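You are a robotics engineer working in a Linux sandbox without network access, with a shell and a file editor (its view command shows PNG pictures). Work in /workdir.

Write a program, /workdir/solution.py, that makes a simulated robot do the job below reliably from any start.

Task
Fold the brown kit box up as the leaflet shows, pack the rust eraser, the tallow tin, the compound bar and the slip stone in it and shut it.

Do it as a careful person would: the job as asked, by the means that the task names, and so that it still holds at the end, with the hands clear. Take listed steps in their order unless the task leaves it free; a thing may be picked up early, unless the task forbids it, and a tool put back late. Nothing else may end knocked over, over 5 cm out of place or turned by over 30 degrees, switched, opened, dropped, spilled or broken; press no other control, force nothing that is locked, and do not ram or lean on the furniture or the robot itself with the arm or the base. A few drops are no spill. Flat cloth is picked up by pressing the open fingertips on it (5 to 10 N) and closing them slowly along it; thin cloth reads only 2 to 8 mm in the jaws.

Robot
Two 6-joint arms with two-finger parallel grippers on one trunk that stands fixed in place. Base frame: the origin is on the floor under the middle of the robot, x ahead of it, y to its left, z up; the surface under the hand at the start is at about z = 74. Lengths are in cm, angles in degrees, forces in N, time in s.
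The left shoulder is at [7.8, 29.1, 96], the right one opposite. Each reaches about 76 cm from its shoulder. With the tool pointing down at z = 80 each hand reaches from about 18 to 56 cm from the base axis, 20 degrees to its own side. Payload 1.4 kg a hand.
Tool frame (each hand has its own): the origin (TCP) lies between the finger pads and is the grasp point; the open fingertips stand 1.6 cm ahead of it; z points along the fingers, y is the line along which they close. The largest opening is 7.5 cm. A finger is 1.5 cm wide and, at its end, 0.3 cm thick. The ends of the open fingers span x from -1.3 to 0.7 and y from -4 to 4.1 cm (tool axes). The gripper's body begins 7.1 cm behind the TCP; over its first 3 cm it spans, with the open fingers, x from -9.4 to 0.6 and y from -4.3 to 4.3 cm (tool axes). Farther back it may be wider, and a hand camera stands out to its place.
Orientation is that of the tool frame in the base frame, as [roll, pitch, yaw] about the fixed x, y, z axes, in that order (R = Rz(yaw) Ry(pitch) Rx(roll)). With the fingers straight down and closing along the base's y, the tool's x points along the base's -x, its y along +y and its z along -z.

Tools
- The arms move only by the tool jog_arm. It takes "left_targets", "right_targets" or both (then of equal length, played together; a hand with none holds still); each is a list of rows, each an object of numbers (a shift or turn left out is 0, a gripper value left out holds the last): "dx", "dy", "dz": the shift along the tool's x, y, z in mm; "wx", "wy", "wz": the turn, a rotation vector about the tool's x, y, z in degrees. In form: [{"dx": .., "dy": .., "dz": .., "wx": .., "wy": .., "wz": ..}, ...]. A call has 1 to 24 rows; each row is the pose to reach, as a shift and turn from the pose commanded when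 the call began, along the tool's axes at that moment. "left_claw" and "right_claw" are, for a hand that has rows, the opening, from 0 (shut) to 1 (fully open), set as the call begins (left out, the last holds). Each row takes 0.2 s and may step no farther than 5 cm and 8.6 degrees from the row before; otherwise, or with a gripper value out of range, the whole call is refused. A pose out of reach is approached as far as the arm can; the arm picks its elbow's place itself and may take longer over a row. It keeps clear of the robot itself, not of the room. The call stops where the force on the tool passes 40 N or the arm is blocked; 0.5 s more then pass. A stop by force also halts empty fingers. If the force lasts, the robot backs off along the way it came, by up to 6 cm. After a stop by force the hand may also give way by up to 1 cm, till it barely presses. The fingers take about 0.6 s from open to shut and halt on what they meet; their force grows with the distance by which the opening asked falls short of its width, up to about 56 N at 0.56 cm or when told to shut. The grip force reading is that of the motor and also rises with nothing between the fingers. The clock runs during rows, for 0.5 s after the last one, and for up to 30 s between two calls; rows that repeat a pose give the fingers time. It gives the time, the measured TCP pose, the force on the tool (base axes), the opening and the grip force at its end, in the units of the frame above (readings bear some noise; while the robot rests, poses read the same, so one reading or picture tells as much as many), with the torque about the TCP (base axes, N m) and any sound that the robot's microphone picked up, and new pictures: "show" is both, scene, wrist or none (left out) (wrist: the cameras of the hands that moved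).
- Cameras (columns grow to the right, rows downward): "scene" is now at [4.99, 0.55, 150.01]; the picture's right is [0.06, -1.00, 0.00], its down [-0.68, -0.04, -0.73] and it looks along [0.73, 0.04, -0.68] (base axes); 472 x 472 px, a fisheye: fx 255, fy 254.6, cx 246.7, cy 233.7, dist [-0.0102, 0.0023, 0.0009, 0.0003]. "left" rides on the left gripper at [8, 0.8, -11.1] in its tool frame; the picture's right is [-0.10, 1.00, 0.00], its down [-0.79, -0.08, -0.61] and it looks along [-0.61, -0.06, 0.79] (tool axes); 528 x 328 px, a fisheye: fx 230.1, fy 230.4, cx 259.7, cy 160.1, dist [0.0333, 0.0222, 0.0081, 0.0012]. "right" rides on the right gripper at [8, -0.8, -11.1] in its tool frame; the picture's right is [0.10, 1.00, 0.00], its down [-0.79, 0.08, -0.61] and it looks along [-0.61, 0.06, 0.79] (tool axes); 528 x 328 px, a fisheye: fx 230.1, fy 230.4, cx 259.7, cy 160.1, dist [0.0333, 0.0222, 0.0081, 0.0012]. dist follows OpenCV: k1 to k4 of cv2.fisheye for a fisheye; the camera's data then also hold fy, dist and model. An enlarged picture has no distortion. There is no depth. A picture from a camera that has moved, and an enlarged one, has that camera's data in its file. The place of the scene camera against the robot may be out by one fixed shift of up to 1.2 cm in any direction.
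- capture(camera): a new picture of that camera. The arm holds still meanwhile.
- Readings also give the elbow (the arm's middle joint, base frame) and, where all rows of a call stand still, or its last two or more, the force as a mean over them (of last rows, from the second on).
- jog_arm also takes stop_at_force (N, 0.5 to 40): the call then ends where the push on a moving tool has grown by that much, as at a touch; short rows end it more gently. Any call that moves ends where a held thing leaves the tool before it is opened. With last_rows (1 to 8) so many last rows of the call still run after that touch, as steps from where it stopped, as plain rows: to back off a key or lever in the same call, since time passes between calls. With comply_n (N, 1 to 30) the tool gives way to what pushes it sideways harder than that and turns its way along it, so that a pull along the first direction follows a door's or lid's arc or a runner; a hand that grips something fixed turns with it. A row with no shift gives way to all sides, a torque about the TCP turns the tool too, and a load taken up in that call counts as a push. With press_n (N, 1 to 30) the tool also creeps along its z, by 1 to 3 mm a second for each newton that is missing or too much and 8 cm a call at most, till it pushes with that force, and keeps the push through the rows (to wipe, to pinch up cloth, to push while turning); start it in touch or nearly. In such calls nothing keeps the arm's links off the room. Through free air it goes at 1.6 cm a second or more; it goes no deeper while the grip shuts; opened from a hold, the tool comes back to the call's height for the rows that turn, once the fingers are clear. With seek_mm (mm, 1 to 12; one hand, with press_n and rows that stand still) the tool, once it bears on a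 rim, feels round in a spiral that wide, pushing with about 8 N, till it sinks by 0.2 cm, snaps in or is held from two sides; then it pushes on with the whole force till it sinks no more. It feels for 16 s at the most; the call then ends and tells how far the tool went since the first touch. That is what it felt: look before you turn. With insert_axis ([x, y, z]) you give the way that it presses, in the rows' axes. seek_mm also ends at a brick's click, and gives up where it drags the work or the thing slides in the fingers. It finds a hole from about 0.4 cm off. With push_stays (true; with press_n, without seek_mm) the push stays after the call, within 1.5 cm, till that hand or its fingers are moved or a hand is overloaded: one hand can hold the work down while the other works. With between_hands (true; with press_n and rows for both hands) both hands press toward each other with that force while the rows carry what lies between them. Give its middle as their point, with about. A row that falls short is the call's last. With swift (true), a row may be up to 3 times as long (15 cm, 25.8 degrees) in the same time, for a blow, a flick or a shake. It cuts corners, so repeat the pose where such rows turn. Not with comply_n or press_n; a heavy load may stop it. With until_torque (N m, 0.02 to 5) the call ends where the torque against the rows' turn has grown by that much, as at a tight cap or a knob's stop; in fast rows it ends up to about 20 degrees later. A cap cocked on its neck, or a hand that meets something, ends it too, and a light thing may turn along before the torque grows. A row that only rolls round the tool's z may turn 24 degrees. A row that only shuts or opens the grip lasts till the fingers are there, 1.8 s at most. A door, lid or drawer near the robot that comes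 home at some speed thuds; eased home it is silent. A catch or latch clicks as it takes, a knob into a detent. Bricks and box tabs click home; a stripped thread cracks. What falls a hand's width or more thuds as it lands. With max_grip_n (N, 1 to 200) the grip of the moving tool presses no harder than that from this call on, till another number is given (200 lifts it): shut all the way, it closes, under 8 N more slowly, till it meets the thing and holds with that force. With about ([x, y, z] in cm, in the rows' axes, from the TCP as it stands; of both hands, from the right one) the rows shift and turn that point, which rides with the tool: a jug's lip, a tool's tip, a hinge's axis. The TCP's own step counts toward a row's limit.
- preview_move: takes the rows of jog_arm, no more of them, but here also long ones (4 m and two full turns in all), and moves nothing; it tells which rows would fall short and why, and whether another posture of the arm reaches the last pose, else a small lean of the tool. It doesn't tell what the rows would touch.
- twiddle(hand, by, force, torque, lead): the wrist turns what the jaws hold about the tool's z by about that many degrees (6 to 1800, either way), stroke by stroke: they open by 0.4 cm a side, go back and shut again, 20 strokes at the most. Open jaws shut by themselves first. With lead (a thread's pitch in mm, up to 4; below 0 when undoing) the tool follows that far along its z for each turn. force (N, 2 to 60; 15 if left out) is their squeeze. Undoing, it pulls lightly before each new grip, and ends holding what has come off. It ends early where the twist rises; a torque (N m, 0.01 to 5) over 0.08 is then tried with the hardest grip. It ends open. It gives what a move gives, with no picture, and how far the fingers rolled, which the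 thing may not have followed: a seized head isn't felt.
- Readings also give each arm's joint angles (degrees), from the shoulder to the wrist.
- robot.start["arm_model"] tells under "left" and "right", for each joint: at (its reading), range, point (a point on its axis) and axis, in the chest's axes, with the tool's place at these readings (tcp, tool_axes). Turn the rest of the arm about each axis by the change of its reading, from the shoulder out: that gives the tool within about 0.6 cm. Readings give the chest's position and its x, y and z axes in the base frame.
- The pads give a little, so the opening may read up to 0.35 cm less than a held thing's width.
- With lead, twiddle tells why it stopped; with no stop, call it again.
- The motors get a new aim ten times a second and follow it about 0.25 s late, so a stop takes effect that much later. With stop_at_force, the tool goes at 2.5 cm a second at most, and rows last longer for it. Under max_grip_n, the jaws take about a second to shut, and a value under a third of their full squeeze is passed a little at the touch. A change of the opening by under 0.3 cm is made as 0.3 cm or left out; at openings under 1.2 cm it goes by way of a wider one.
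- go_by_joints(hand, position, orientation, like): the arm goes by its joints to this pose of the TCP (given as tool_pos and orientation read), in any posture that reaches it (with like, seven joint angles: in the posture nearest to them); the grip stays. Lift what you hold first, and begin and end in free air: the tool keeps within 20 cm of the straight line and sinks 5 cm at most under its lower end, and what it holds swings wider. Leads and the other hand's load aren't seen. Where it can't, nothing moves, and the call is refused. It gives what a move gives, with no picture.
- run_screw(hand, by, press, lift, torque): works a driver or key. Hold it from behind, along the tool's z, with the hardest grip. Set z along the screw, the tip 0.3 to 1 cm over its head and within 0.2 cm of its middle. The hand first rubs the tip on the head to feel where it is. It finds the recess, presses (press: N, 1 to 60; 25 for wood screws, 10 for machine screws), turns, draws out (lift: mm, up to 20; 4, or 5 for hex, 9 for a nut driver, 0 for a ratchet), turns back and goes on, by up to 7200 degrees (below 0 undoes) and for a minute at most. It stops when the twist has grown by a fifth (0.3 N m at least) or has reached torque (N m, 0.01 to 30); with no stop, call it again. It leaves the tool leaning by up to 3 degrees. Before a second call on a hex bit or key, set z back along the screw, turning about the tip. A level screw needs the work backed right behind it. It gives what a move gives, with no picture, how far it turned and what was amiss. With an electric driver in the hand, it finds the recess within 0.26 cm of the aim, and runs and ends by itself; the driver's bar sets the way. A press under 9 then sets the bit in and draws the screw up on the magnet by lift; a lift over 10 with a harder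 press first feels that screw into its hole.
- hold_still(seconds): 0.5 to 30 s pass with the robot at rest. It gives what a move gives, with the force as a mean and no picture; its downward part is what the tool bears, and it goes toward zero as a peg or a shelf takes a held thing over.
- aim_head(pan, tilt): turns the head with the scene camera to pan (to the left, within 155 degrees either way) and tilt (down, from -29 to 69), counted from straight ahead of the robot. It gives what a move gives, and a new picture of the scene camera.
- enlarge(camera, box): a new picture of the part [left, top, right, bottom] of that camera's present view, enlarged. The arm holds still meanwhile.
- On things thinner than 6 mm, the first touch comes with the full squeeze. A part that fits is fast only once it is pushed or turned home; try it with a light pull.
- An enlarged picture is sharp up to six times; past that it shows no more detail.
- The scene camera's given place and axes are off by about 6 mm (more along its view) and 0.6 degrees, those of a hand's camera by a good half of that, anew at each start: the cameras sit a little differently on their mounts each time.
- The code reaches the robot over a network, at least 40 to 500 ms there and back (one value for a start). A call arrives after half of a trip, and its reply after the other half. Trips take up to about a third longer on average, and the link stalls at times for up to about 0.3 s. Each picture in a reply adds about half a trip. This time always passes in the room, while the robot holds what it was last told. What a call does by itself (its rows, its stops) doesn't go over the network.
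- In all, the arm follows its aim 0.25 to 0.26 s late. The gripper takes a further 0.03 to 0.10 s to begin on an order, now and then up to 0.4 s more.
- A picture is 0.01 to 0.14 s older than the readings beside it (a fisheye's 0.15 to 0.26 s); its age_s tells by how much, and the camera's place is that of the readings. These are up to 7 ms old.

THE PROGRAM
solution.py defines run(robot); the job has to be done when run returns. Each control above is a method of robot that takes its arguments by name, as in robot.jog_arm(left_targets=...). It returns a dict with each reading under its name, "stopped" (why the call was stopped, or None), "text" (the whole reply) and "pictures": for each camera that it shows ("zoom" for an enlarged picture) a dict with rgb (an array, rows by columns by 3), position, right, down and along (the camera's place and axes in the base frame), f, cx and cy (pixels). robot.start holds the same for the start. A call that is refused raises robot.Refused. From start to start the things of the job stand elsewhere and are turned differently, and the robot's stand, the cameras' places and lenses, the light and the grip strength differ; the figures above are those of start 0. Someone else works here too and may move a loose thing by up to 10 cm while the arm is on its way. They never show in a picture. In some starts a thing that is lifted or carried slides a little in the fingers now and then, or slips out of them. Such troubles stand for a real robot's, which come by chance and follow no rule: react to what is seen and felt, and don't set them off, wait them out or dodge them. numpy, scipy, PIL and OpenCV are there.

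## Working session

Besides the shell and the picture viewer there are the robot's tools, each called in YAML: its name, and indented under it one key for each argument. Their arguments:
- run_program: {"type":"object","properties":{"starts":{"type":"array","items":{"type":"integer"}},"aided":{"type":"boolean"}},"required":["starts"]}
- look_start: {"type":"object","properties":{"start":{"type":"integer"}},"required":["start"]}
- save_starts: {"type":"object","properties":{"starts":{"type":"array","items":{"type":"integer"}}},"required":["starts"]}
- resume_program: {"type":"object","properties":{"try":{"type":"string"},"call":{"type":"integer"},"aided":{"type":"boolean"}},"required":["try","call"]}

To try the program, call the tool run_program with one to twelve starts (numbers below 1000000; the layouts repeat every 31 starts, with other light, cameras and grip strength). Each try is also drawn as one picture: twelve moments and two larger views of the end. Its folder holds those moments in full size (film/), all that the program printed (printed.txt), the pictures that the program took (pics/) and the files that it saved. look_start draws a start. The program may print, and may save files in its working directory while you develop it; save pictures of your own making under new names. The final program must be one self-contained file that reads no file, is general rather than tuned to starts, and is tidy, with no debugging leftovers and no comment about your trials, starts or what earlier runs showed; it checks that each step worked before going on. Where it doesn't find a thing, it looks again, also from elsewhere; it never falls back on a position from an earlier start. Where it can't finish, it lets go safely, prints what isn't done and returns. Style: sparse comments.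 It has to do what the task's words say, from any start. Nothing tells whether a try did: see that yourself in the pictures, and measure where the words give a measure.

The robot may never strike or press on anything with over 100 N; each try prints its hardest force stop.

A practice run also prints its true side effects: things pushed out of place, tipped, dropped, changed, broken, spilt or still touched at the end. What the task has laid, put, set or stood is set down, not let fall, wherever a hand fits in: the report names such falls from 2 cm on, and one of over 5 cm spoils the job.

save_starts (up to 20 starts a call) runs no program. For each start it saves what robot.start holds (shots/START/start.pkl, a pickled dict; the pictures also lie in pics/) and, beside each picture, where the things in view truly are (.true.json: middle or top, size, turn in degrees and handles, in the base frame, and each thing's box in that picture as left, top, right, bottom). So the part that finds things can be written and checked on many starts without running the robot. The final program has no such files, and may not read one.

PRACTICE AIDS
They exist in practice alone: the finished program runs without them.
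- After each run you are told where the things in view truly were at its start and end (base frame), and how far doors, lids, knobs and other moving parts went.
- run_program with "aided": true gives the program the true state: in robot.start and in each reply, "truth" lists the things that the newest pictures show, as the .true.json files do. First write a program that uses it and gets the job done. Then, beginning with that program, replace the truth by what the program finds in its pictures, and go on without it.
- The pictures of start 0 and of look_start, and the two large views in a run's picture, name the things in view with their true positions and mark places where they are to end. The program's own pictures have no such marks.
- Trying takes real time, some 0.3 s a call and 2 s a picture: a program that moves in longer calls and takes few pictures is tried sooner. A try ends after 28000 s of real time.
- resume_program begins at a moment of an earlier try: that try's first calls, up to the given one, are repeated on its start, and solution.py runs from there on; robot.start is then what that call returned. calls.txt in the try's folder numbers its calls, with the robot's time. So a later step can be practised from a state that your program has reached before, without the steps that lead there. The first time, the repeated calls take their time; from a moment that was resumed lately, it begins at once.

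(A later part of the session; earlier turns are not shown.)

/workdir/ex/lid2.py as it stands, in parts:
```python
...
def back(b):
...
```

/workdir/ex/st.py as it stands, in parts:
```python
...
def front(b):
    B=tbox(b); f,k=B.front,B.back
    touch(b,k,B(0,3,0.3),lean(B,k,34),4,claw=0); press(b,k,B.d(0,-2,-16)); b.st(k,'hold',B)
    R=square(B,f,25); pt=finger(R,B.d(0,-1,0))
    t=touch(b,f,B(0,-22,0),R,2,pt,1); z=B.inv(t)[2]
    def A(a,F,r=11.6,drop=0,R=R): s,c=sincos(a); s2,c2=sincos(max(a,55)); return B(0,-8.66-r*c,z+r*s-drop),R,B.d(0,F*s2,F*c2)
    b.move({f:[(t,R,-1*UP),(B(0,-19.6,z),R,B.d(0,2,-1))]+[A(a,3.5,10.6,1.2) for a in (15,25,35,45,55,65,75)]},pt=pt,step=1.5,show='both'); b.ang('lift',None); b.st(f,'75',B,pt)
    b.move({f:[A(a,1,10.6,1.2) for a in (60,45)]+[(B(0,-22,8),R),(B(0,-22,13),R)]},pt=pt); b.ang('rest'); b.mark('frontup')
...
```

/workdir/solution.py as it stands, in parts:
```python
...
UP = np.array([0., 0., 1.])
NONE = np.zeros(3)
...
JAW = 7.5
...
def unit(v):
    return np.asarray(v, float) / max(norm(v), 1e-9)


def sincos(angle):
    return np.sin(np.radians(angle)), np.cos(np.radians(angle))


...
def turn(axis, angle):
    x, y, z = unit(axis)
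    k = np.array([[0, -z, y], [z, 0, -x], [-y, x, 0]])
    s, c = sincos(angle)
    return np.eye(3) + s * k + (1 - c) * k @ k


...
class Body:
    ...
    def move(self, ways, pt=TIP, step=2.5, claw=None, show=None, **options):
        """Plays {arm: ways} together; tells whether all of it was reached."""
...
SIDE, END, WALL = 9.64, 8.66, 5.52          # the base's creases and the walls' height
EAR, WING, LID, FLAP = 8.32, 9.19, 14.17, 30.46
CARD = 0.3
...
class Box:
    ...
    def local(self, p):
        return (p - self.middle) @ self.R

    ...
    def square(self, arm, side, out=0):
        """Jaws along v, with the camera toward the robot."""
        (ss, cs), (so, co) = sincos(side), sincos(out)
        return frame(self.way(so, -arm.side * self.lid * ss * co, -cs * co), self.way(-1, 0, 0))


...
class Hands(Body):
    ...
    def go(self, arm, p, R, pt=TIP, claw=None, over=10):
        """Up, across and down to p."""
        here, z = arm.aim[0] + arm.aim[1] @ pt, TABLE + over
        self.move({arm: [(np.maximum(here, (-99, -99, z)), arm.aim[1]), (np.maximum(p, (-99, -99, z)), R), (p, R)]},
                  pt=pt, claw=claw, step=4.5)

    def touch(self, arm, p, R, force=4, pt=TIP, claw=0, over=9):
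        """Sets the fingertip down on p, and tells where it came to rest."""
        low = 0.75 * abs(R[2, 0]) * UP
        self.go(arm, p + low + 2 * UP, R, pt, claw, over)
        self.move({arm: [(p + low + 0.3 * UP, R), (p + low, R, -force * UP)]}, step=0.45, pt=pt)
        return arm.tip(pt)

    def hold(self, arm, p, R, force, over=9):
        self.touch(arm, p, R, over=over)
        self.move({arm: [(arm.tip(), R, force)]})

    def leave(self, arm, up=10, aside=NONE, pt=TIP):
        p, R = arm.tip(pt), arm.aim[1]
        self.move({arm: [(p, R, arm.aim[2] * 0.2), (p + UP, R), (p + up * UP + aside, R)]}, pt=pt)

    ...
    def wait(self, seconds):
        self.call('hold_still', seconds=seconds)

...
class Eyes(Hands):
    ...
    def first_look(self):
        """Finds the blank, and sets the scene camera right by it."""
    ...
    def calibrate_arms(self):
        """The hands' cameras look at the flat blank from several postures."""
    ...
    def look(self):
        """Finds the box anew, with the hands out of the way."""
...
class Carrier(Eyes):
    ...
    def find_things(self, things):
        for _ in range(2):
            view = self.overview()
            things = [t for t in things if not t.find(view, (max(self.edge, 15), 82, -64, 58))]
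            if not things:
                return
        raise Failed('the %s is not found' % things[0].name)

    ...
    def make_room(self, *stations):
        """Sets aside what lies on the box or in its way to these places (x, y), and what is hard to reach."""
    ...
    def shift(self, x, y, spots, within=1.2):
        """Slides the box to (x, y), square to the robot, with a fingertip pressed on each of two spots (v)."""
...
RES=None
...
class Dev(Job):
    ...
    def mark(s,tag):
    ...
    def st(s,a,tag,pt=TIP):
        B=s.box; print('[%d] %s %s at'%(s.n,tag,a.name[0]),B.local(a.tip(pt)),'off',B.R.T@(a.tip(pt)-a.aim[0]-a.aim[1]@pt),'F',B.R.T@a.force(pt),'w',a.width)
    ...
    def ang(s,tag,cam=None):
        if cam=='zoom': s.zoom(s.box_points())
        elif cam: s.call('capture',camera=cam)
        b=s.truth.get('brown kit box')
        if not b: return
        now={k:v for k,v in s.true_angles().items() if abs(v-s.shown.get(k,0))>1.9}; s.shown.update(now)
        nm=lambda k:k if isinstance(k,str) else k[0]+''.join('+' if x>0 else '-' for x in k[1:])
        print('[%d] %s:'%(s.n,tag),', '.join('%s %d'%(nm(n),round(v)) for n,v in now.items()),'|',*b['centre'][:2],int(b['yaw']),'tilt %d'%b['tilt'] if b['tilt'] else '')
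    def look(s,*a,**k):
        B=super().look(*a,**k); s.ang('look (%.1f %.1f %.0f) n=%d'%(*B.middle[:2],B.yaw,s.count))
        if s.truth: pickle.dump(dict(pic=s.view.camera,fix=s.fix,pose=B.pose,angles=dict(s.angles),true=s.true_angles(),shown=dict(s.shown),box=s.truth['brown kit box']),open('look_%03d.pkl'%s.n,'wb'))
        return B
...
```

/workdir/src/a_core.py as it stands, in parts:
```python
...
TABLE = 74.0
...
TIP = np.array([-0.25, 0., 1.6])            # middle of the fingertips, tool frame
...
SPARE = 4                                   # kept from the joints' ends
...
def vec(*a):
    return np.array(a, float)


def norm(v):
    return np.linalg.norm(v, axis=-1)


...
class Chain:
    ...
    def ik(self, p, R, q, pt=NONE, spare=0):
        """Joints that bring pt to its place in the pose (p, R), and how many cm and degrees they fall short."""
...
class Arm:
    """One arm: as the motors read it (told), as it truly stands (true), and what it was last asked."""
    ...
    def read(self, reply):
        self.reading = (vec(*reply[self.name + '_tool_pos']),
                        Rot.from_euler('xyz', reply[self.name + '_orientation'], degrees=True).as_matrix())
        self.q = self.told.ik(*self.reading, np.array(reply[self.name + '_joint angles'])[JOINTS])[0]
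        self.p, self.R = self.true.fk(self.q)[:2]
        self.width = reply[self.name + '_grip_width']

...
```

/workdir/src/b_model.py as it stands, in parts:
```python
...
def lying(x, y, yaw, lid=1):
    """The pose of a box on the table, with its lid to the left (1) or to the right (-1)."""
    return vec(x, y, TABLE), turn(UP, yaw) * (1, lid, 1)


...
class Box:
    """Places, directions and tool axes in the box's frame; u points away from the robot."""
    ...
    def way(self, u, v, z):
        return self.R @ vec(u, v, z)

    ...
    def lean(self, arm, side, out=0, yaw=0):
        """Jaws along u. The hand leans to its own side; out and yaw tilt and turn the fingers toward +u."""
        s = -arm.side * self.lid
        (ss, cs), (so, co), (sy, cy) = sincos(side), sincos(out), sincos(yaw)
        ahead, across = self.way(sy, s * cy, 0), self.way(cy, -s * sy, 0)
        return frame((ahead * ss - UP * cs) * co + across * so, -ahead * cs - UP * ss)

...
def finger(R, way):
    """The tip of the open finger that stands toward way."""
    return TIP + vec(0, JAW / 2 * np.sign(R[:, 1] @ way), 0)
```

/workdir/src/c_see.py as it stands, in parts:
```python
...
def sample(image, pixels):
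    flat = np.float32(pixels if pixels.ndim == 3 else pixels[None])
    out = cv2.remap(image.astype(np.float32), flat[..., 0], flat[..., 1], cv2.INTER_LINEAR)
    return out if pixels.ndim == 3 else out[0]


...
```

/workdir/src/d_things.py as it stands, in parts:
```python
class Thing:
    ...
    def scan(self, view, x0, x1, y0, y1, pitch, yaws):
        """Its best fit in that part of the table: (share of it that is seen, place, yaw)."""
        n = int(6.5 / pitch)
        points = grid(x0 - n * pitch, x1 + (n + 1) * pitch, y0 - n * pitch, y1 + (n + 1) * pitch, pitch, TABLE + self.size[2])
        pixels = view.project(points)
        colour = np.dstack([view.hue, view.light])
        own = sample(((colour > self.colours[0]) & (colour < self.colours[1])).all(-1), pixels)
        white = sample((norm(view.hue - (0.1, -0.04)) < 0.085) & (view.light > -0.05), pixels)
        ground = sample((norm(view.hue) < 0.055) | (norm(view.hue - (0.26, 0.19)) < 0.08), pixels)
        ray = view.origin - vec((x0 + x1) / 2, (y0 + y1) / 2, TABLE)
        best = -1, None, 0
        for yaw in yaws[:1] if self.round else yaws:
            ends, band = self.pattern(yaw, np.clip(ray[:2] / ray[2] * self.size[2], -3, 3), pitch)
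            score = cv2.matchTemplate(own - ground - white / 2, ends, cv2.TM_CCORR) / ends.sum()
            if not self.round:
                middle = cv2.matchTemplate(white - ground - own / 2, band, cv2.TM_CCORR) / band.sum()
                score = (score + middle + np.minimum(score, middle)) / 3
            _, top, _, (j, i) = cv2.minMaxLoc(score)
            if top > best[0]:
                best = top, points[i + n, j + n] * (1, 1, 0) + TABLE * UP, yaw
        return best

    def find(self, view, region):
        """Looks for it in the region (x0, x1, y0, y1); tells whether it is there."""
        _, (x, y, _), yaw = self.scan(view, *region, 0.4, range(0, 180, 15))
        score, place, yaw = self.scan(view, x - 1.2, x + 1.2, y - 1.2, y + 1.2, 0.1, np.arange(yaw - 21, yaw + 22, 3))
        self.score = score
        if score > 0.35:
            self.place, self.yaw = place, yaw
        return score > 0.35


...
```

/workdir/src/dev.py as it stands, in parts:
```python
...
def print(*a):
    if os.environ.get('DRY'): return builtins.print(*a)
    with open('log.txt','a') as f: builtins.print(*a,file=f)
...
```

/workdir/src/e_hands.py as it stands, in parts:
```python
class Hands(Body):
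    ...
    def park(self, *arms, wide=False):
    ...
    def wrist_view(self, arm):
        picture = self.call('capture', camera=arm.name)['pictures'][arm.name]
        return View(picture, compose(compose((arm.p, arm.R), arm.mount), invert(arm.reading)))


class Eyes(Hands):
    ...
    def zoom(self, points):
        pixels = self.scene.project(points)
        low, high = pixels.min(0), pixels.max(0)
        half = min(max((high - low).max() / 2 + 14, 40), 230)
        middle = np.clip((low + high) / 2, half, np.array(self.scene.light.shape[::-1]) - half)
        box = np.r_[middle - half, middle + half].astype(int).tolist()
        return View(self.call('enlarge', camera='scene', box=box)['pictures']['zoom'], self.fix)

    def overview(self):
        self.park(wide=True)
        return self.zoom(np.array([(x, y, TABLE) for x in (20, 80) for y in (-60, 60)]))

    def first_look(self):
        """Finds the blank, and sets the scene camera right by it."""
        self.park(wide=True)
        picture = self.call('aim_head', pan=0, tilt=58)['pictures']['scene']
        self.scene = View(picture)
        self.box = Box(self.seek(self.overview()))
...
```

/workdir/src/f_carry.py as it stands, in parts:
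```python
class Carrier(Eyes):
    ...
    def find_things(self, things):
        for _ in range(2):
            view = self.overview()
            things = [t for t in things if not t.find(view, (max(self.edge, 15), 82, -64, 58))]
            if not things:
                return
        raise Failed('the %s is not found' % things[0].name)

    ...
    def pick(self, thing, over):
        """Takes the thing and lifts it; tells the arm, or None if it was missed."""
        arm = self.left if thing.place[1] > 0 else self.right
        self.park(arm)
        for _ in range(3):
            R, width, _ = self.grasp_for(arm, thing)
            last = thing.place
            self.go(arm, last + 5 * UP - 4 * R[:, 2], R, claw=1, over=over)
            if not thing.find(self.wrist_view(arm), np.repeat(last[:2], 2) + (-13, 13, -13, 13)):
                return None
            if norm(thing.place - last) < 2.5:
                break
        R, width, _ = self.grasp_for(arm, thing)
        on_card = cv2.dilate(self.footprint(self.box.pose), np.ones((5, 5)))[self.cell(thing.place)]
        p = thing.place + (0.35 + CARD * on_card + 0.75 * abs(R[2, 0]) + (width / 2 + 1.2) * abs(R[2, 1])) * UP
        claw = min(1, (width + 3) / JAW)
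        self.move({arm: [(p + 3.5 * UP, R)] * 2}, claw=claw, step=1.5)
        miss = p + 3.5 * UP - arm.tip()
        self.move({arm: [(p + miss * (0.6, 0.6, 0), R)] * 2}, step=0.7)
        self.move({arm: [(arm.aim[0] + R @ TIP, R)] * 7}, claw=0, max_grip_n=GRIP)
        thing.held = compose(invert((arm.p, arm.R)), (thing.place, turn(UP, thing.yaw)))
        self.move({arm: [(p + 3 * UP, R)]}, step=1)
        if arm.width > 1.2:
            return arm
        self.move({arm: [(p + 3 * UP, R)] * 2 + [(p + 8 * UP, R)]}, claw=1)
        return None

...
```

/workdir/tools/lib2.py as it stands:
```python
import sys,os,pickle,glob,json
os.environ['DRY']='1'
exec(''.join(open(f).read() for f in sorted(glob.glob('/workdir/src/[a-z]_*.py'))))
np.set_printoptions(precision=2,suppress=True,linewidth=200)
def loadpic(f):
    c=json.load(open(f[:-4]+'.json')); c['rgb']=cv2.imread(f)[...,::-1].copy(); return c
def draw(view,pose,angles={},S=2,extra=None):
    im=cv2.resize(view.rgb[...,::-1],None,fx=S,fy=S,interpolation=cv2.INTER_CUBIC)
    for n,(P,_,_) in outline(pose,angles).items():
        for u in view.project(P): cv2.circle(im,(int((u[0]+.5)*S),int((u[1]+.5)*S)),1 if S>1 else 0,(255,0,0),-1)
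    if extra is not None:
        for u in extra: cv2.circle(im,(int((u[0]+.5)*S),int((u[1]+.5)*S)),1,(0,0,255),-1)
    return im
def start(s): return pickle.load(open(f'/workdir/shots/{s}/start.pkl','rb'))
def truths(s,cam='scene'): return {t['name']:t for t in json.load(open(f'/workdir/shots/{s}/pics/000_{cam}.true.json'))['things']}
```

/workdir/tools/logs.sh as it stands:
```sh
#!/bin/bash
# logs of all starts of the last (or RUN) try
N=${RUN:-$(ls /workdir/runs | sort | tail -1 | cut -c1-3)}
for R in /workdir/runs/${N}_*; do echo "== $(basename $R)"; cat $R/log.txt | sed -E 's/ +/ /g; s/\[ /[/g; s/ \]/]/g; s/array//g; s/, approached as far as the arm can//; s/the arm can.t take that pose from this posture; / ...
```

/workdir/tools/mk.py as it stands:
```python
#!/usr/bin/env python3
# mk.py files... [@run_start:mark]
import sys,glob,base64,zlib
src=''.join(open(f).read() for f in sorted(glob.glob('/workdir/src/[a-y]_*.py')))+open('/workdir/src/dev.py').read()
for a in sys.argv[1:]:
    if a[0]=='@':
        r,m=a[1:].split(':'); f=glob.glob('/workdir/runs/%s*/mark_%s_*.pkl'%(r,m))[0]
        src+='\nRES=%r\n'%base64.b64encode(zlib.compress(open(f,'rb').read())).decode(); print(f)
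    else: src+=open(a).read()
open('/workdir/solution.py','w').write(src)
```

```bash
cd /workdir; python3 - <<'E'
import re
p='src/d_things.py'; s=open(p).read()
s=s.replace("""        white = sample((norm(view.hue - (0.1, -0.04)) < 0.085) & (view.light > -0.05), pixels)
        ground = sample((norm(view.hue) < 0.055) | (norm(view.hue - (0.26, 0.19)) < 0.08), pixels)
""","""        white = (norm(view.hue - (0.1, -0.04)) < 0.085) & (view.light > -0.05)
        ground = (norm(view.hue) < 0.055) & (view.light < 0.3) | (norm(view.hue - (0.26, 0.19)) < 0.08)
        white, ground = sample(white, pixels), sample(ground, pixels)
""")
s=s.replace('''    def find(self, view, region):
        """Looks for it in the region (x0, x1, y0, y1); tells whether it is there."""
        _, (x, y, _), yaw = self.scan(view, *region, 0.4, range(0, 180, 15))
        score, place, yaw = self.scan(view, x - 1.2, x + 1.2, y - 1.2, y + 1.2, 0.1, np.arange(yaw - 21, yaw + 22, 3))
        self.score = score
''','''    def find(self, *sights):
        """Looks for it in each (view, (x0, x1, y0, y1)); tells whether it is there."""
        fits = []
        for view, region in sights:
            _, (x, y, _), yaw = self.scan(view, *region, 0.4, range(0, 180, 15))
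            fits.append(self.scan(view, x - 1.2, x + 1.2, y - 1.2, y + 1.2, 0.1, np.arange(yaw - 21, yaw + 22, 3)))
        score, place, yaw = max(fits, key=lambda fit: fit[0])
        self.score = score
''')
open(p,'w').write(s)
p='src/f_carry.py'; s=open(p).read()
s=s.replace('''        for _ in range(2):
            view = self.overview()
            things = [t for t in things if not t.find(view, (max(self.edge, 15), 82, -64, 58))]
            if not things:
                return
''','''        self.park(wide=True)
        for bands in (((-64, 0), (0, 58)), ((-64, -25), (-25, 20), (20, 58))):
            regions = [(max(self.edge, 15), 82, *band) for band in bands]
            sights = [(self.zoom(np.array([(x, y, TABLE) for x in r[:2] for y in r[2:]])), r) for r in regions]
            things = [t for t in things if not t.find(*sights)]
            if not things:
                return
''')
s=s.replace("thing.find(self.wrist_view(arm), np.repeat(last[:2], 2) + (-13, 13, -13, 13))","thing.find((self.wrist_view(arm), np.repeat(last[:2], 2) + (-13, 13, -13, 13)))")
open(p,'w').write(s)
p='src/e_hands.py'; s=open(p).read()
s=s.replace('''    def overview(self):
        self.park(wide=True)
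        return self.zoom(np.array([(x, y, TABLE) for x in (20, 80) for y in (-60, 60)]))
''','''    def overview(self):
        self.park(wide=True)
        return self.zoom(np.array([(x, y, TABLE) for x in (25, 70) for y in (-42, 42)]))
''')
open(p,'w').write(s)
E
cat > /tmp/t.py <<'E'
exec(open('tools/lib2.py').read())
r=start(0)
arms=[Arm(n,r['arm_model'][n],vec(*r['chest position'])) for n in ('left','right')]
L,Rr=arms
for x in (41,43,45,47,49.5):
  B=Box(lying(x,-6,0))
  out=[]
  for name,a,p,R,pt in (('clampfar f',Rr,B(9.64,-3,2.5),B.lean(Rr,32,-4),TIP),('o10',Rr,B(9.64,-3,2.5),B.lean(Rr,32,10),TIP),('o20',Rr,B(9.64,-3,2.5),B.lean(Rr,32,20),TIP),('o30',Rr,B(9.64,-3,2.5),B.lean(Rr,32,30),TIP),
     ('k -4',L,B(9.64,3,1.5),B.lean(L,32,-4),TIP),('k10',L,B(9.64,3,1.5),B.lean(L,32,10),TIP),('catch',Rr,B(16.6,-3.5,0),B.lean(Rr,35,-13,15),TIP+vec(0,3.75,0)),('ear',L,B(13,12.3,2.5),B.lean(L,30,0,10),TIP+vec(0,3.75,0)),('ear-',L,B(13,12.3,2.5),B.lean(L,30,0,10),TIP-vec(0,3.75,0))):
    if name=='catch': pt=finger(R,B.way(1,0,0))
    q,dp,dr=a.true.ik(p-R@pt,R,vec(0,50,60,50,90,0),pt,SPARE); out.append('%s %.1f/%.0f'%(name,dp,dr))
  print(x,*out,sep=' | ')
E
python3 /tmp/t.py; grep -n "leaflet\|LEAF" tools/*.py | head
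```

```text
41 | clampfar f 0.0/0 | o10 0.0/0 | o20 0.0/0 | o30 0.0/0 | k -4 0.0/0 | k10 0.0/0 | catch 0.0/0 | ear 0.0/0 | ear- 0.0/0
43 | clampfar f 0.0/0 | o10 0.0/0 | o20 0.0/0 | o30 0.0/0 | k -4 0.0/0 | k10 0.0/0 | catch 0.0/0 | ear 0.0/0 | ear- 0.0/1
45 | clampfar f 0.0/0 | o10 0.0/0 | o20 0.0/0 | o30 0.0/0 | k -4 0.0/3 | k10 0.0/0 | catch 0.0/3 | ear 0.0/0 | ear- 0.0/5
47 | clampfar f 0.0/0 | o10 0.0/0 | o20 0.0/0 | o30 0.0/0 | k -4 0.7/6 | k10 0.0/0 | catch 0.6/6 | ear 0.0/0 | ear- 3.6/3
49.5 | clampfar f 0.0/5 | o10 0.0/0 | o20 0.0/0 | o30 0.0/0 | k -4 1.6/10 | k10 0.0/0 | catch 1.6/10 | ear 0.0/0 | ear- 2.1/10
```

```bash
cd /workdir; cat > src/g_fold.py <<'E'


def round_about(hinge, out, angle, radius, push=0, lag=0):
    """A point on the circle round a level crease, and a push along the circle."""
    (s, c), (sp, cp) = sincos(angle), sincos(angle + lag)
    return hinge + radius * (out * c + UP * s), push * (UP * cp - out * sp)


class Folder(Carrier):
    """Folds the creases. s is 1 for the far side of the box and -1 for the near one, e 1 for its back, -1 for its front."""

    def clamp(self, arm, s, v, force=0):
        """Takes a standing side wall between the jaws, and presses it on the table."""
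        B = self.box
        R = B.lean(arm, 32, 8 if B(s * SIDE, v, 0)[0] > 53 else -4 * s)
        self.go(arm, B(s * (SIDE + 0.2), v, 1.8), R, claw=0.6)
        self.move({arm: [(B(s * SIDE, v, 1.5), R)] * 3}, claw=0)
        if force:
            self.move({arm: [(arm.tip(), R, -3 * UP), (arm.tip() - 0.5 * UP, R, -force * UP)]}, step=1.5)
        self.st(arm, 'clamp')  #D

    def unclamp(self, arm):
        p, R = arm.tip(), arm.aim[1]
        self.move({arm: [(p, R)]})
        self.move({arm: [(p, R)] * 2 + [(p + 9 * UP, R)]}, claw=0.6)

    def tilt(self, arm, holder, hinge, out, top, force):
        """Breaks a crease: the holder keeps its panel down while the arm tips the clamped box up, and back."""
        start, R = arm.tip(), arm.aim[1]

        def tipped(angle, share=1):
            Q = turn(np.cross(UP, out), angle)
            return hinge + Q @ (start - hinge), Q @ R, Q @ UP * min(angle / 4, force) * share

        self.move({arm: [tipped(a) for a in (4, 8, 12, 20, top)]}, step=1.5)
        self.ang('tilt', 'scene'); self.st(arm, 'top')  #D
        self.wait(2)
        self.move({arm: [tipped(20, 0.4), tipped(10, 0)]}, step=1.5)
        p, Rh = holder.tip(), holder.aim[1]
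        self.move({holder: [(p, Rh, -2 * UP), (p + 3 * UP + out, Rh), (p + 10 * UP + out, Rh)],
                   arm: [tipped(a, 0) for a in (10, 5, 0)]}, step=1.5)
        self.unclamp(arm)

    def catch(self, arm, rim, out, R, push):
        """Brings an open fingertip in along the table up against the card's rim; tells the tip and where it stopped."""
        pt, start = finger(R, out), rim + 1.5 * out
        if start[0] > self.edge + 1.2:
            start[2], down = self.touch(arm, start, R, 3, pt, claw=1)[2], -2.5 * UP
        else:
            start[2], down = TABLE + (-0.3 if rim[0] < self.edge - 1 else 0.9), NONE
            self.go(arm, start + 2 * UP, R, pt, claw=1)
            self.move({arm: [(start, R)] * 2}, pt=pt, step=0.5)
        self.st(arm, 'down', pt)  #D
        self.move({arm: [(start, R, down), (start - 1.5 * out, R, down - push * out)]}, pt=pt, step=0.6)
        self.st(arm, 'in', pt)  #D
        return pt, arm.tip(pt)

    def swing(self, arm, hinge, out, R, pt, radius, top, moment):
        """Pushes a panel on round its crease, a little at a time, and harder where it doesn't give."""
        last = -90
        for _ in range(12):
            x, z = (arm.tip(pt) - hinge) @ np.c_[out, UP]
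            angle = np.degrees(np.arctan2(z, x)) % 360
            print('    swing a %.0f r %.1f M %.0f' % (angle, np.hypot(x, z), moment))  #D
            if angle > top - 4:
                break
            moment, last = moment * (1.15 if angle < last + 5 else 1), angle
            target = min(angle + 18, top)
            p, force = round_about(hinge, out, target, radius, moment / max(np.hypot(x, z), radius), angle + 10 - target)
            self.move({arm: [(p, R, force)] * 2}, pt=pt, step=1.5)

    def fold_over(self, arm, crease, out, length, R, top, seconds):
        """Lifts a pre-broken panel by its rim, lays it over by top and lets it spring back."""
        pt, tip = self.catch(arm, crease + (length - 0.3) * out, out, R, 4)
        hinge = tip - (length - 0.1) * out
        hinge[2] = TABLE + 0.5
        rows = [round_about(hinge - 1.2 * UP, out, a, length, push, 60 - a) for a, push in ((15, 7), (30, 7.5), (45, 6.5), (60, 6))]
        self.move({arm: [(p, R, force) for p, force in rows]}, pt=pt, step=1)
        self.ang('lift', arm.name); self.st(arm, '60', pt)  #D
        hinge, radius = hinge + ((crease - hinge) @ out) * out, 0.72 * length
        self.swing(arm, hinge, out, R, pt, radius, top, 17)
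        self.ang('over', arm.name); self.st(arm, 'over', pt)  #D
        self.wait(seconds)
        rows = [round_about(hinge, out, a, radius, 1.5) for a in (top - 5, (top + 85) / 2, 90)]
        self.move({arm: [(p, R, force) for p, force in rows] + [(hinge + 2.5 * out + z * UP, R) for z in (5, 10)]}, pt=pt, step=1.5)

    def break_far_side(self):
        """Holds the far side down and lifts the rest of the blank by its near rim."""
        B, arm, holder = self.box, self.front, self.back
        out = B.way(-1, 0, 0)
        self.hold(holder, B(11.3, 2, CARD), B.lean(holder, 34, 10), 3 * out - 15 * UP)
        self.st(holder, 'hold')  #D
        R, length = B.lean(arm, 35, 13, -15), 2 * SIDE + WALL
        pt, tip = self.catch(arm, B(-SIDE - WALL, B.local(holder.tip())[1] - 1, 0), out, R, 5)

        def lifted(angle, along, across):
            p, force = round_about(tip - length * out, out, angle, length, across)
            return p, R, force - along * unit(p - tip + length * out)

        self.move({arm: [lifted(0, 6, -2)] + [lifted(a, 6, min(0.3 + a / 8, 1.5)) for a in (2, 6, 12, 20, 28, 38)]}, pt=pt, step=1.5)
        self.ang('lift', 'scene'); self.st(arm, 'top', pt)  #D
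        self.wait(2)
        self.move({arm: [lifted(25, 4, 0.5), lifted(15, 2, 0), (lifted(15, 0, 0)[0] + 2.5 * out, R)]}, pt=pt, step=2)
        self.leave(holder)

    def break_near_side(self):
        B, arm, holder = self.box, self.front, self.back
        self.hold(holder, B(-11.2, 2, CARD), B.lean(holder, 34, -7), -15 * UP)
        self.st(holder, 'hold')  #D
        self.clamp(arm, 1, -2)
        self.tilt(arm, holder, B(-SIDE, 0, 0), B.way(-1, 0, 0), 38, 2.5)

    def fold_side(self, s):
        B, arm, holder = self.box, self.front, self.back
        u = max(-3 * s, self.edge + 6 - B.middle[0])
        self.hold(holder, B(u, 4, CARD), B.lean(holder, 34, 10 if s > 0 else -7), B.way(3 * s, 0, -16))
        self.st(holder, 'hold')  #D
        self.fold_over(arm, B(s * SIDE, -3.5, 0), B.way(s, 0, 0), WALL, B.lean(arm, 35, -13 * s, 15 * s), 145, 15)
        self.leave(holder)

    def fold_ear(self, s, e):
        """Sweeps the ear round with one finger, then pinches it against its wall."""
        B, (arm, holder) = self.box, (self.front, self.back)[::-e]
        self.clamp(holder, s, -3 * e, 14)
        R = B.lean(arm, 30, 0, 10 * (s > 0))
        pt = finger(R, B.way(-s, 0, 0))

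        def swept(angle, push, radius=4.0):
            sin, cos = sincos(angle)
            return (B(s * (SIDE - radius * sin + 1.2 * max(cos, 0)), e * (EAR + radius * cos + 0.9 * sin), 2.5), R,
                    B.way(-s * cos, -e * sin, 0) * push)

        self.go(arm, swept(-30, 0, 4.6)[0], R, pt, claw=1)
        self.move({arm: [swept(-10, 0), swept(5, 1.5)] + [swept(a, 2.5) for a in range(15, 136, 20)]}, pt=pt, step=1)
        self.ang('swept', arm.name); self.st(arm, 'swept', pt)  #D
        R = B.lean(arm, 30)
        self.move({arm: [(B(s * (SIDE - 0.6), e * 5, 2.8), R)] * 6}, claw=1.2 / JAW, step=1)
        self.ang('pinched', arm.name); self.st(arm, 'pinched')  #D
        self.move({arm: [(B(s * (SIDE - 2), e * v, z), R) for v, z in ((5, 3.5), (7, 5.5), (8, 9))]}, claw=1, step=1)
        self.unclamp(holder)

    def break_front(self):
        B, arm, holder = self.box, self.back, self.front
        self.hold(holder, B(self.axis(), -10.5, CARD), B.lean(holder, 35), -15 * UP)
        self.st(holder, 'hold')  #D
        self.clamp(arm, -1, 4)
        self.tilt(arm, holder, B(0, -END, 0), B.way(0, -1, 0), 34, 3)

    def axis(self):
        """Where across the box it can be pressed on without tipping over the table's edge."""
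        return max(0, self.edge + 7 - self.box.middle[0])

    def fold_front(self):
        """Stands the front wall up, rolls the inner wall over the ears and pinches it home."""
        B, arm, holder = self.box, self.front, self.back
        out = B.way(0, -1, 0)
        self.hold(holder, B(0, 3, CARD), B.lean(holder, 34), 2 * out - 16 * UP)
        self.st(holder, 'hold')  #D
        R = B.square(arm, 25)
        pt = finger(R, out)
        start = self.touch(arm, B(0, -22, 0), R, 2, pt, claw=1)
        hinge = B(0, -END, start[2] - TABLE)
        rows = [round_about(hinge - 1.2 * UP, out, a, 10.6, 3.5, max(55 - a, 0)) for a in range(15, 76, 10)]
        self.move({arm: [(start, R, -UP), (hinge + 10.9 * out, R, -2 * out - UP)] + [(p, R, force) for p, force in rows]}, pt=pt, step=1.5)
        self.ang('lift', arm.name); self.st(arm, '75', pt)  #D
        self.move({arm: [(p, R) for p, _ in rows[-2:-5:-1]] + [(B(0, -22, 8), R), (B(0, -22, 13), R)]}, pt=pt)
        R = B.square(arm, 35)
        pt = finger(R, -out) - 0.3 * R.T @ out
        rows = [round_about(B(0, -END, 0.5), out, a, 8.6, push) for a, push in ((25, 0), (45, 1.5), (60, 2.5), (75, 3), (90, 3.5))]
        self.move({arm: [(B(0, -23, 13), R), (B(0, -21, 3.5), R)] + [(p, R, force) for p, force in rows]}, pt=pt, step=1.5)
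        ways = []
        for angle, push, radius, side, lag in ((100, 6, 3, 35, 0), (120, 7, 3, 30, 0), (150, 7.5, 3, 22, 0), (180, 8, 3, 15, 0),
                                               (195, 9, 3, 8, 15), (210, 9, 3, 3, 25), (225, 9, 3.1, 0, 25), (240, 8, 3.3, 0, 25)):
            p, force = round_about(B(0, -8.4, 6), out, angle, radius, push, -lag)
            ways.append((p, B.square(arm, side), force))
        self.move({arm: ways}, pt=pt, step=1)
        self.ang('rolled', arm.name); self.st(arm, 'rolled', pt)  #D
        self.pinch_front(arm)
        self.leave(holder)

    def pinch_front(self, arm):
        B = self.box
        R = B.square(arm, 0)
        for z, force, width in ((3, 4, 1.3), (2, 10, 0.95)):
            self.move({arm: [(B(0, -8.3, z), R, -force * UP)] * 4}, claw=width / JAW, step=1)
        self.move({arm: [(B(0, -8.3, 1.5), R, -10 * UP)] * 6}, claw=0, max_grip_n=28, step=1)
        self.ang('pinched', arm.name); self.st(arm, 'pinch')  #D
        self.move({arm: [(arm.tip(), R)] * 2})
        self.move({arm: [(arm.tip(), R)] * 2 + [(B(0, -8.3, 8), R)]}, claw=0.5, max_grip_n=200)
        self.move({arm: [(B(0, -8, 8), R)] * 3}, claw=0)
        self.move({arm: [(B(0, -8, 6), R), (B(0, -8, 5.6), R, -20 * UP), (B(0, -8, 5.6), R, -20 * UP)]}, step=0.8)
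        self.ang('pressed', arm.name); self.st(arm, 'pressed')  #D
        self.leave(arm, 6)
E
cat > src/h_job.py <<'E'


class Job(Folder):
    def prepare(self):
        self.first_look()
        self.find_things(self.things)
        print('edge', self.edge, 'leaflet', self.leaflet, 'box', self.box.middle, self.box.yaw, [t.place[:2] for t in self.things])  #D
        print('calibration', self.calibrate_arms())
        self.y = -6 * self.box.lid
        self.look()
        self.make_room((min(41, self.leaflet - 20), self.y), (self.near(), self.y))
        self.look()

    def near(self):
        return min(max(41, self.edge + 12.5), self.leaflet - 17)

    def station(self, low, high):
        """Has the box square before the robot, between these distances."""
        x, y, _ = self.box.middle
        if not low - 0.6 < x < high + 0.6 or abs(y - self.y) > 3 or abs(self.box.yaw) > 5:
            self.shift(np.clip(x, low, high), self.y, (0, 20) if self.angles.get('front', 0) > 5 else (-11, 18), 0.8)

    def first_station(self):
        """A distance at which the near rim lies either well on the table or well over its edge."""
        if self.edge < 23.8:
            return min(max(41, self.edge + 18.4), self.leaflet - 17)
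        return min(41, self.edge + 13.5)

    def sides(self):
        x = self.first_station()
        self.station(x, x)
        self.break_far_side()
        self.angles['side', 1] = 14
        self.look()
        self.station(min(38, self.leaflet - 19), min(42, self.leaflet - 19))
        self.fold_side(1)
        self.angles['side', 1] = 85
        self.look()
        self.mark('far')  #D
        self.station(self.near(), self.near() + 2)
        self.break_near_side()
        self.angles['side', -1] = 14
        self.look()
        self.fold_side(-1)
        self.angles['side', -1] = 85
        self.look()
        self.mark('sides')  #D

    def ears(self):
        for s, e in ((-1, -1), (1, -1), (1, 1), (-1, 1)):
            if s > 0:
                self.station(min(38, self.leaflet - 19), min(44, self.leaflet - 19))
            else:
                self.station(max(39, self.edge + 11.5), 52)
            self.fold_ear(s, e)
            self.angles['ear', s, e] = 85
            self.look()
        self.mark('ears')  #D

    def front_wall(self):
        x = max(min(41, self.leaflet - 17), self.edge + 8)
        self.station(x - 1, x + 2)
        self.break_front()
        self.angles['front'] = 12
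        self.look()
        self.mark('prefront')  #D
        self.fold_front()
        self.angles.update(front=90, top=90, inner=90)
        self.look()
        self.mark('front')  #D
E
cat > ex/r2.py <<'E'
def run(robot):
    b=Dev(robot)
    if not RES: b.prepare(); b.mark('ready')
    b.sides(); b.ears(); b.front_wall()
E
python3 tools/mk.py ex/r2.py @048_start7:ready; python3 -c "exec(open('solution.py').read())"; cat tools/dry.py; tail -3 runs/048_start7/calls.txt
```

```text
/workdir/runs/048_start7/mark_ready_53.pkl
#!/usr/bin/env python3
# dry run of solution.py: kinematics only.  dry.py x y yaw
import sys,pickle,numpy as np,os
os.environ['DRY']='1'; G={}; exec(open('/workdir/solution.py').read(),G); os.chdir('/tmp')
Rot=G['Rot']; S=pickle.load(open('/workdir/shots/1/start.pkl','rb'))
def spheres(a,q,w):
    p,R,P,X=a.fk(q); L=[]
    n=np.cross(X[2],P[3]-P[2]); n/=np.linalg.norm(n); n*=np.sign(n[2]) if abs(n[2])>.2 else np.sign(n[0])
    for t in np.linspace(0,1,6): L.append((*(P[2]+(P[3]-P[2])*t+n*5*(1-t)),4,0))
    for t in np.linspace(0,1,5): L.append((*(P[1]+(P[2]-P[1])*t),4.5,0))
    L+=[(*(P[4]-X[4]*1),4,1),(*(P[4]-X[4]*3),3.8,1),(*P[3],4.5,1)]
    T=[(-4.4,0,z,3.2,2) for z in(-10,-13,-16)]+[(x,y,-8,1.6,3) for x in(-8.4,-5.8,-3.2,-.6) for y in(-3,0,3)]+[(x,0,-12,1.5,4) for x in(1,4)]+[(8.4,y,-12,2.2,4) for y in(-1,1)]
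    for s in(-1,1): T+=[(-.3,s*(w/2+.1),1.4,.2,5),(-1,s*(w/2+.3),0,1,5),(-4,s*(w/2+.8),-3,1.3,5),(-.8,s*(w/2+.8),-3.5,1.3,5),(-7.5,s*(w/2+1),-5.8,1.3,5)]
    L+=[(*(p+R@np.array(t[:3])),t[3],t[4]) for t in T]
    return np.array(L)
NM=['arm','wrist','roll','body','cam','finger']
class Fake:
    start=S
    def __getattr__(s,name):
        def f(**k):
            b=BOT[0]; r=dict(text="",stopped=None,pictures=dict(left=0,right=0))
            if name!='jog_arm': return r
            for a in b.arms.values():
                if not hasattr(a,'qc'): a.qc=a.q
                if a.name+'_claw' in k: a.width=7.5*k[a.name+'_claw']
            worst=(99,);lim=(99,);deck=(99,);low=(99,)
            for i in range(len(next(iter(b.planned.values())))):
                for a,path in b.planned.items():
                    cmd,aim=path[i]; a.q,e,e2=a.ik(*aim[:2],None,G['TIP'],4); e+=e2/10; a.qc,ec,_=a.ik(*cmd,a.q); a.p,a.R=aim[:2]
                    for q,ee in((a.q,e),(a.qc,ec)):
                        m=np.minimum(q-a.range[:,0],a.range[:,1]-q); m[2]-=15
                        lim=min(lim,(round(m.min()-10*ee),a.name[0],'j%d'%m.argmin(),i))
                for which in('q','qc'):
                    A_,B_=[spheres(a,getattr(a,which),a.width) for a in b.arms.values()]
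                    d=np.linalg.norm(A_[:,None,:3]-B_[None,:,:3],axis=2)-A_[:,None,3]-B_[None,:,3]; i0,i1=np.unravel_index(d.argmin(),d.shape)
                    worst=min(worst,(round(d.min(),1),which,NM[int(A_[i0,4])],NM[int(B_[i1,4])],i))
                    for T in(A_,B_):
                        T=T[T[:,4]>0]; d=np.hypot(np.maximum(T[:,0]-15,0),np.maximum(T[:,2]-89,0))-T[:,3]+np.maximum(abs(T[:,1])-41,0)
                        deck=min(deck,(round(d.min(),1),which,NM[int(T[d.argmin(),4])],i))
                        if which=='q':
                            T=T[T[:,4]<5]; d=T[:,2]-T[:,3]-74; low=min(low,(round(d.min(),1),NM[int(T[d.argmin(),4])],i))
            o=[(t,*[x if isinstance(x,str) else float(x) for x in v]) for t,v,th in(('arms',worst,TH),('limit',lim,4),('deck',deck,1),('low',low,1.5)) if v[0]<th]
            if o:
                fr=sys._getframe(); st=[]
                while fr:
                    if fr.f_code.co_filename=='<string>' and fr.f_code.co_name not in('call','move'): st.append('%s:%d'%(fr.f_code.co_name,fr.f_lineno))
                    fr=fr.f_back
                print('   !',b.n,' '.join(st[:3]),o)
            return r
        return f
BOT=[]; TH=float(os.environ.get('TH',2)); D=G['Dev']; i0=D.__init__
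def init(s,r):
    i0(s,r)
    for a in s.arms.values(): a.p,a.R=a.aim[:2]; a.q=a.ik(a.p,a.R)[0]
    BOT.append(s); s.truth['brown kit box']=dict(centre=[float(sys.argv[1]),float(sys.argv[2]),74.1],yaw=float(sys.argv[3]),tilt=0)
D.__init__=init; D.st=D.ang=lambda *a,**k:None
G['run'](Fake())
53 109.5 s enlarge
54 112.2 s jog_arm
55 112.3 s enlarge
```

resume_program:
  try: "048_start7"
  call: 53
  aided: true

```text
start 7: the program ran to its end; ended at 464 s after 168 calls; force stops 0; side effects: none; picture: runs/049_start7/film.png
truly, at the start (base frame, cm): brown kit box middle [49.0, 9.5, 74.1], turned -11.0 degrees; rust eraser middle [51.5, 43.6, 75.3], turned -150.0 degrees; brown kit box inside top [49.0, 9.6, 74.3], turned -11.0 degrees; tallow tin middle [45.0, -21.5, 75.0], turned 175.0 degrees; compound bar middle [38.2, 50.7, 75.0], turned 119.0 degrees; slip stone middle [52.5, -36.4, 74.9], turned -92.0 degrees; brown kit box left back ear middle [39.1, 23.0, 74.1], turned to 0.0 degrees (shut 90.0, open 0.0); brown kit box left side middle [36.8, 11.9, 74.1], turned to 0.0 degrees (shut 90.0, open 0.0); brown kit box left front ear middle [34.6, 0.9, 74.1], turned to 0.0 degrees (shut 90.0, open 0.0); brown kit box left lid wing middle [42.4, 34.0, 74.2], turned to 0.0 degrees (shut 90.0, open 0.0); brown kit box back wall middle [51.3, 20.7, 74.1], turned to -0.0 degrees (shut 90.0, open 0.0); brown kit box inner wall middle [45.5, -7.7, 74.1], turned to 0.0 degrees (shut 90.0, open 0.0); brown kit box wall top middle [46.1, -4.8, 74.1], turned to 0.0 degrees (shut 90.0, open 0.0); brown kit box front wall middle [46.7, -1.7, 74.1], turned to -0.0 degrees (shut 90.0, open 0.0); brown kit box lid middle [53.4, 31.4, 74.1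], turned to 0.0 degrees (shut 90.0, open 0.0); brown kit box right back ear middle [63.4, 18.0, 74.1], turned to 0.0 degrees (shut 90.0, open 0.0)
truly, at the end (base frame, cm): brown kit box middle [42.9, -5.9, 74.1], turned 1.0 degrees; rust eraser middle [32.2, 42.3, 75.0], turned -153.0 degrees; brown kit box inside top [42.9, -5.7, 74.3], turned 1.0 degrees; tallow tin middle [42.8, -31.2, 75.0], turned 154.0 degrees; compound bar middle [38.2, 50.7, 75.0], turned 119.0 degrees; slip stone middle [52.5, -36.4, 74.9], turned -92.0 degrees; brown kit box inner wall middle [43.1, -17.1, 80.2], turned to 49.1 degrees (shut 90.0, open 0.0); brown kit box lid flap middle [42.1, 26.9, 74.2], turned to 0.3 degrees (shut 90.0, open 0.0); brown kit box wall top middle [43.2, -18.9, 77.9], turned to 45.2 degrees (shut 90.0, open 0.0); brown kit box left front ear middle [36.2, -14.4, 77.1], turned to 88.7 degrees (shut 90.0, open 0.0); brown kit box left lid wing middle [31.0, 16.5, 74.2], turned to 1.2 degrees (shut 90.0, open 0.0); brown kit box front wall middle [43.1, -16.7, 75.9], turned to 38.4 degrees (shut 90.0, open 0.0); brown kit box lid middle [42.4, 16.4, 74.2], turned to -0.1 degrees (shut 90.0, open 0.0); brown kit box right front ear middle [50.1, -14.1, 77.2], turned to 88.6 degrees (shut 90.0, open 0.0); brown kit box left side middle [33.0, -6.1, 76.9], turned to 85.8 degrees (shut 90.0, open 0.0); brown kit box right lid wing middle [53.7, 17.1, 74.2], turned to 1.1 degrees (shut 90.0, open 0.0)
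truly, parts that move: brown kit box left back ear turns from 90 (shut) to 0 (open) degrees: 0 at the start, -19.1 to 166.4 on the way, 90.5 at the end; brown kit box left side turns from 90 (shut) to 0 (open) degrees: 0 at the start, -0.1 to 143.1 on the way, 85.8 at the end; brown kit box left front ear turns from 90 (shut) to 0 (open) degrees: 0 at the start, -19.1 to 172 on the way, 88.7 at the end; brown kit box left lid wing turns from 90 (shut) to 0 (open) degrees: 0 at the start, 0 to 1.4 on the way, 1.2 at the end; brown kit box back wall turns from 90 (shut) to 0 (open) degrees: -0 at the start, -2.1 to 11.1 on the way, 0.1 at the end; brown kit box inner wall turns from 90 (shut) to 0 (open) degrees: 0 at the start, 0 to 88.3 on the way, 49.1 at the end; brown kit box wall top turns from 90 (shut) to 0 (open) degrees: 0 at the start, 0 to 85.4 on the way, 45.2 at the end; brown kit box front wall turns from 90 (shut) to 0 (open) degrees: -0 at the start, -0.1 to 90.3 on the way, 38.4 at the end
```

```bash
cd /workdir; tools/logs.sh; ls runs/049_start7/pics | tail -20 | grep png
```

```text
== 049_start7
[56] hold l at [10.9 2.4 0.9] off [-0.3 0.1 -0.2] F [-1.8 -0.4 -10.4] w 0.0
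[58] down r at [-16.4 1.5 -0.2] off [0.3 0.1 0.1] F [-0.3 0.4 -0.3] w 7.5
[59] in r at [-14.9 1.4 -0.1] off [0.3 -0. 0.2] F [4.6 1. -2.] w 7.5
[61] lift: side- 6, side+ 35, back 11, wing+ 4, lid 5 | 43.6 -5.2 0 tilt 36
[61] top r at [-9.6 1. 14.8] off [0. -0.4 -0.3] F [5.1 0.5 -1.4] w 7.5
[66] look (41.3 -5.7 0) n=182: lid 0, wing+ 1, side- 1 | 41.8 -5.2 0 
[69] hold l at [-3. 4.5 0.7] off [0.1 0.4 -0.2] F [2.8 -0.5 -15.3] w 0.0
[71] down r at [16.3 -3.7 0.6] off [-0. -0.2 0.2] F [-0.4 0.7 -4.3] w 7.5
[72] in r at [14.8 -3.7 0.5] off [-0. -0.2 -0.1] F [-3.7 0.5 -2.1] w 7.5
[74] lift: side+ 66, back 0 | 41.7 -5.2 0 
[74] 60 r at [11.8 -3.8 4.7] off [-0.4 -0.1 0.6] F [-3.9 1. 0.4] w 7.5
 swing a 63 r 4.7 M 17
 swing a 76 r 4.6 M 17
 swing a 87 r 4.6 M 17
 swing a 95 r 4.4 M 17
 swing a 103 r 4.4 M 17
 swing a 115 r 4.4 M 17
 swing a 132 r 4.4 M 17
 swing a 135 r 4.0 M 17
 swing a 136 r 4.0 M 20
 swing a 137 r 4.0 M 22
 swing a 138 r 4.1 M 26
 swing a 139 r 4.1 M 30
[87] over: side+ 139, ear+- -8, ear++ -8 | 41.7 -5.2 0 
[87] over r at [6.4 -3.7 3.] off [0.1 0. 0.3] F [-4.4 0.5 -8.3] w 7.5
[92] look (41.3 -5.7 -0) n=194: ear+- -1 | 41.7 -5.2 0 
MARK far 92
[95] hold l at [-11.1 2.5 0.7] off [0. 0.3 -0.2] F [-0.1 -0.5 -14.1] w 0.0
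[97] clamp r at [9.6 -1.9 1.9] off [0. 0.1 0.4] F [-0.2 0.3 -1.5] w 0.21
 [98] the left forearm leant on something, up to 5 N
[99] tilt: side+ 86, side- 37, back 11, ear++ -5 | 39.7 -5.3 -1 tilt 37
[99] top r at [4.7 -2. 13.3] off [0.3 -0.1 -0.] F [-1.7 -0. 2.9] w 0.21
 [101] the left forearm leant on something, up to 5 N
[106] look (41.3 -5.7 1) n=205: side- 13 | 41.8 -5.2 1 
[109] hold l at [2.8 4.5 0.7] off [-0.3 0.2 -0.3] F [-3.1 -0.1 -15.] w 0.0
[111] down r at [-16.2 -3.3 1.1] off [0.1 0.2 0.2] F [-0.2 0.4 -0.8] w 7.47
[112] in r at [-15. -3.3 1.1] off [-0.1 0.2 0.2] F [4. 0.3 -0.9] w 7.5
[114] lift: side- 50, back 0, ear++ -1, side+ 83 | 41.8 -5.2 1 
[114] 60 r at [-13.1 -3.3 4.2] off [-0.8 -0. 0.1] F [6.3 0.9 0.1] w 7.5
 swing a 47 r 5.1 M 17
 swing a 50 r 5.1 M 17
 swing a 53 r 5.1 M 20
 swing a 56 r 5.0 M 22
 swing a 80 r 4.7 M 26
 swing a 112 r 4.7 M 26
 swing a 134 r 4.7 M 26
 swing a 138 r 4.6 M 26
 swing a 139 r 4.5 M 30
 swing a 141 r 4.6 M 34
 swing a 141 r 4.6 M 39
[125] over: side- 142, ear-- -17, ear-+ -17 | 41.8 -5.2 1 
[125] over r at [-6.1 -3.1 3.4] off [0.3 0.3 0.6] F [4.4 1.1 -10.3] w 7.5
[130] look (41.4 -5.7 2) n=222: ear-- -8, side- 85, ear-+ -8 | 41.8 -5.2 2 
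MARK sides 130
[133] clamp l at [-9.3 2.9 2.1] off [-0.2 0.2 0.2] F [0.7 -1.7 -16.6] w 0.21
[136] swept: ear-- 157 | 42.6 -5.0 3 
[136] swept r at [-7.5 -5.6 2.6] off [-0.7 0.5 0.1] F [-0.6 1.2 -1.5] w 7.47
[138] pinched: ear-- 172 | 42.6 -5.1 3 
[138] pinched r at [-9.1 -5.2 3.1] off [-0.1 -0.2 0.3] F [-0.2 1.5 -3.3] w 1.2
[143] look (42.1 -5.6 3) n=235: ear-- 93 | 42.5 -5.1 3 
[146] clamp l at [9.7 3.2 2.] off [-0. 0.2 0.1] F [0.3 -0.6 -14.2] w 0.21
[149] swept: ear+- 153, side+ 86 | 42.5 -4.8 1 
[149] swept r at [7.9 -5.6 3.2] off [1.1 0.5 0.7] F [-0.1 1.2 -1.4] w 7.47
[151] pinched: ear+- 168 | 42.4 -4.8 1 
[151] pinched r at [9.3 -5.3 3.1] off [0.2 -0.3 0.3] F [-0.7 0.8 -1.8] w 1.17
[156] look (42.0 -5.3 1) n=218: ear+- 93 | 42.4 -4.8 1 
[159] clamp r at [9.7 -3.2 1.8] off [-0.1 -0.1 0.1] F [-0. 0.5 -14.7] w 0.21
[162] swept: ear++ 149 | 42.5 -5.0 2 
[162] swept l at [7.9 5.5 3.6] off [1.1 -0.7 1.1] F [1. -1.6 -1.5] w 7.47
[164] pinched: ear++ 165 | 42.5 -5.0 2 
[164] pinched l at [9.3 5.1 3.5] off [0.3 0.1 0.7] F [0.1 -1. -2.1] w 1.23
[169] look (41.9 -5.6 3) n=238: | 42.3 -5.1 3 
[172] clamp r at [-9.6 -2.9 1.5] off [-0.2 -0.1 0.3] F [0.9 1.8 -17.8] w 0.21
[175] swept: ear-+ 146, ear++ 90, side+ 83 | 42.8 -5.5 0 
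[175] swept l at [-7.2 5.3 3.2] off [-0.4 -0.8 0.7] F [0.2 -2.1 -4.1] w 7.5
[177] pinched: ear-+ 166 | 42.8 -5.5 0 
[177] pinched l at [-9. 5.1 3.3] off [0.1 0.1 0.5] F [0.3 -1.9 -3.5] w 1.2
[182] look (42.3 -5.9 0) n=243: ear-+ 91 | 42.8 -5.4 0 
MARK ears 182
[185] hold r at [-0.3 -11. 0.5] off [-0. -0.3 -0.2] F [-0.3 0.5 -14.3] w 0.0
[187] clamp l at [-9.8 3.8 2.1] off [-0.1 -0.2 0.6] F [1.1 -2. -4.3] w 0.21
[189] tilt: front 34, back -2 | 42.8 -7.0 0 tilt 35
[189] top l at [-9.8 0.6 9.4] off [-0.1 0.1 0.6] F [0.4 -2.2 0.7] w 0.21
[196] look (42.4 -6.0 1) n=231: front 9 | 42.9 -5.5 1 
MARK prefront 196
[199] hold l at [-0.1 3.4 0.7] off [-0.2 0. -0.2] F [0.1 -2. -14.9] w 0.0
[203] lift: inner 6, back 0, top 7, front 74 | 42.9 -5.5 1 
[203] 75 r at [-0.1 -10.5 9.4] off [-0.1 0.9 0.2] F [-0. 1.5 1.1] w 7.5
[208] rolled: top 78, inner 40, front 82, side+ 91, side- 91 | 42.9 -5.5 1 
[208] rolled r at [0.2 -5.3 4.2] off [0.2 1.4 1.1] F [0.3 -6. -9.5] w 7.5
[212] pinched: top 80, inner 86, front 90, ear-- 90, ear+- 91, side+ 89, side- 89 | 42.9 -5.9 1 
[212] pinch r at [0.2 -8.4 3.8] off [0.2 -0.1 2.3] F [0.3 1. -20.1] w 1.29
[217] pressed: inner 65, front 24, top 58, ear+- 89, side+ 84, side- 86 | 42.9 -5.9 1 
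[217] pressed r at [-0.7 -8.6 1.8] off [-0.7 -0.6 -3.8] F [-1.1 -0.6 -4.5] w 0.0
[221] look (42.4 -6.4 1) n=204: inner 49, top 45, front 38 | 42.9 -5.9 1 
MARK front 221
210_left.png
213_left.png
218_zoom.png
226_scene.png
233_zoom.png
241_right.png
246_right.png
251_right.png
256_right.png
260_zoom.png
```

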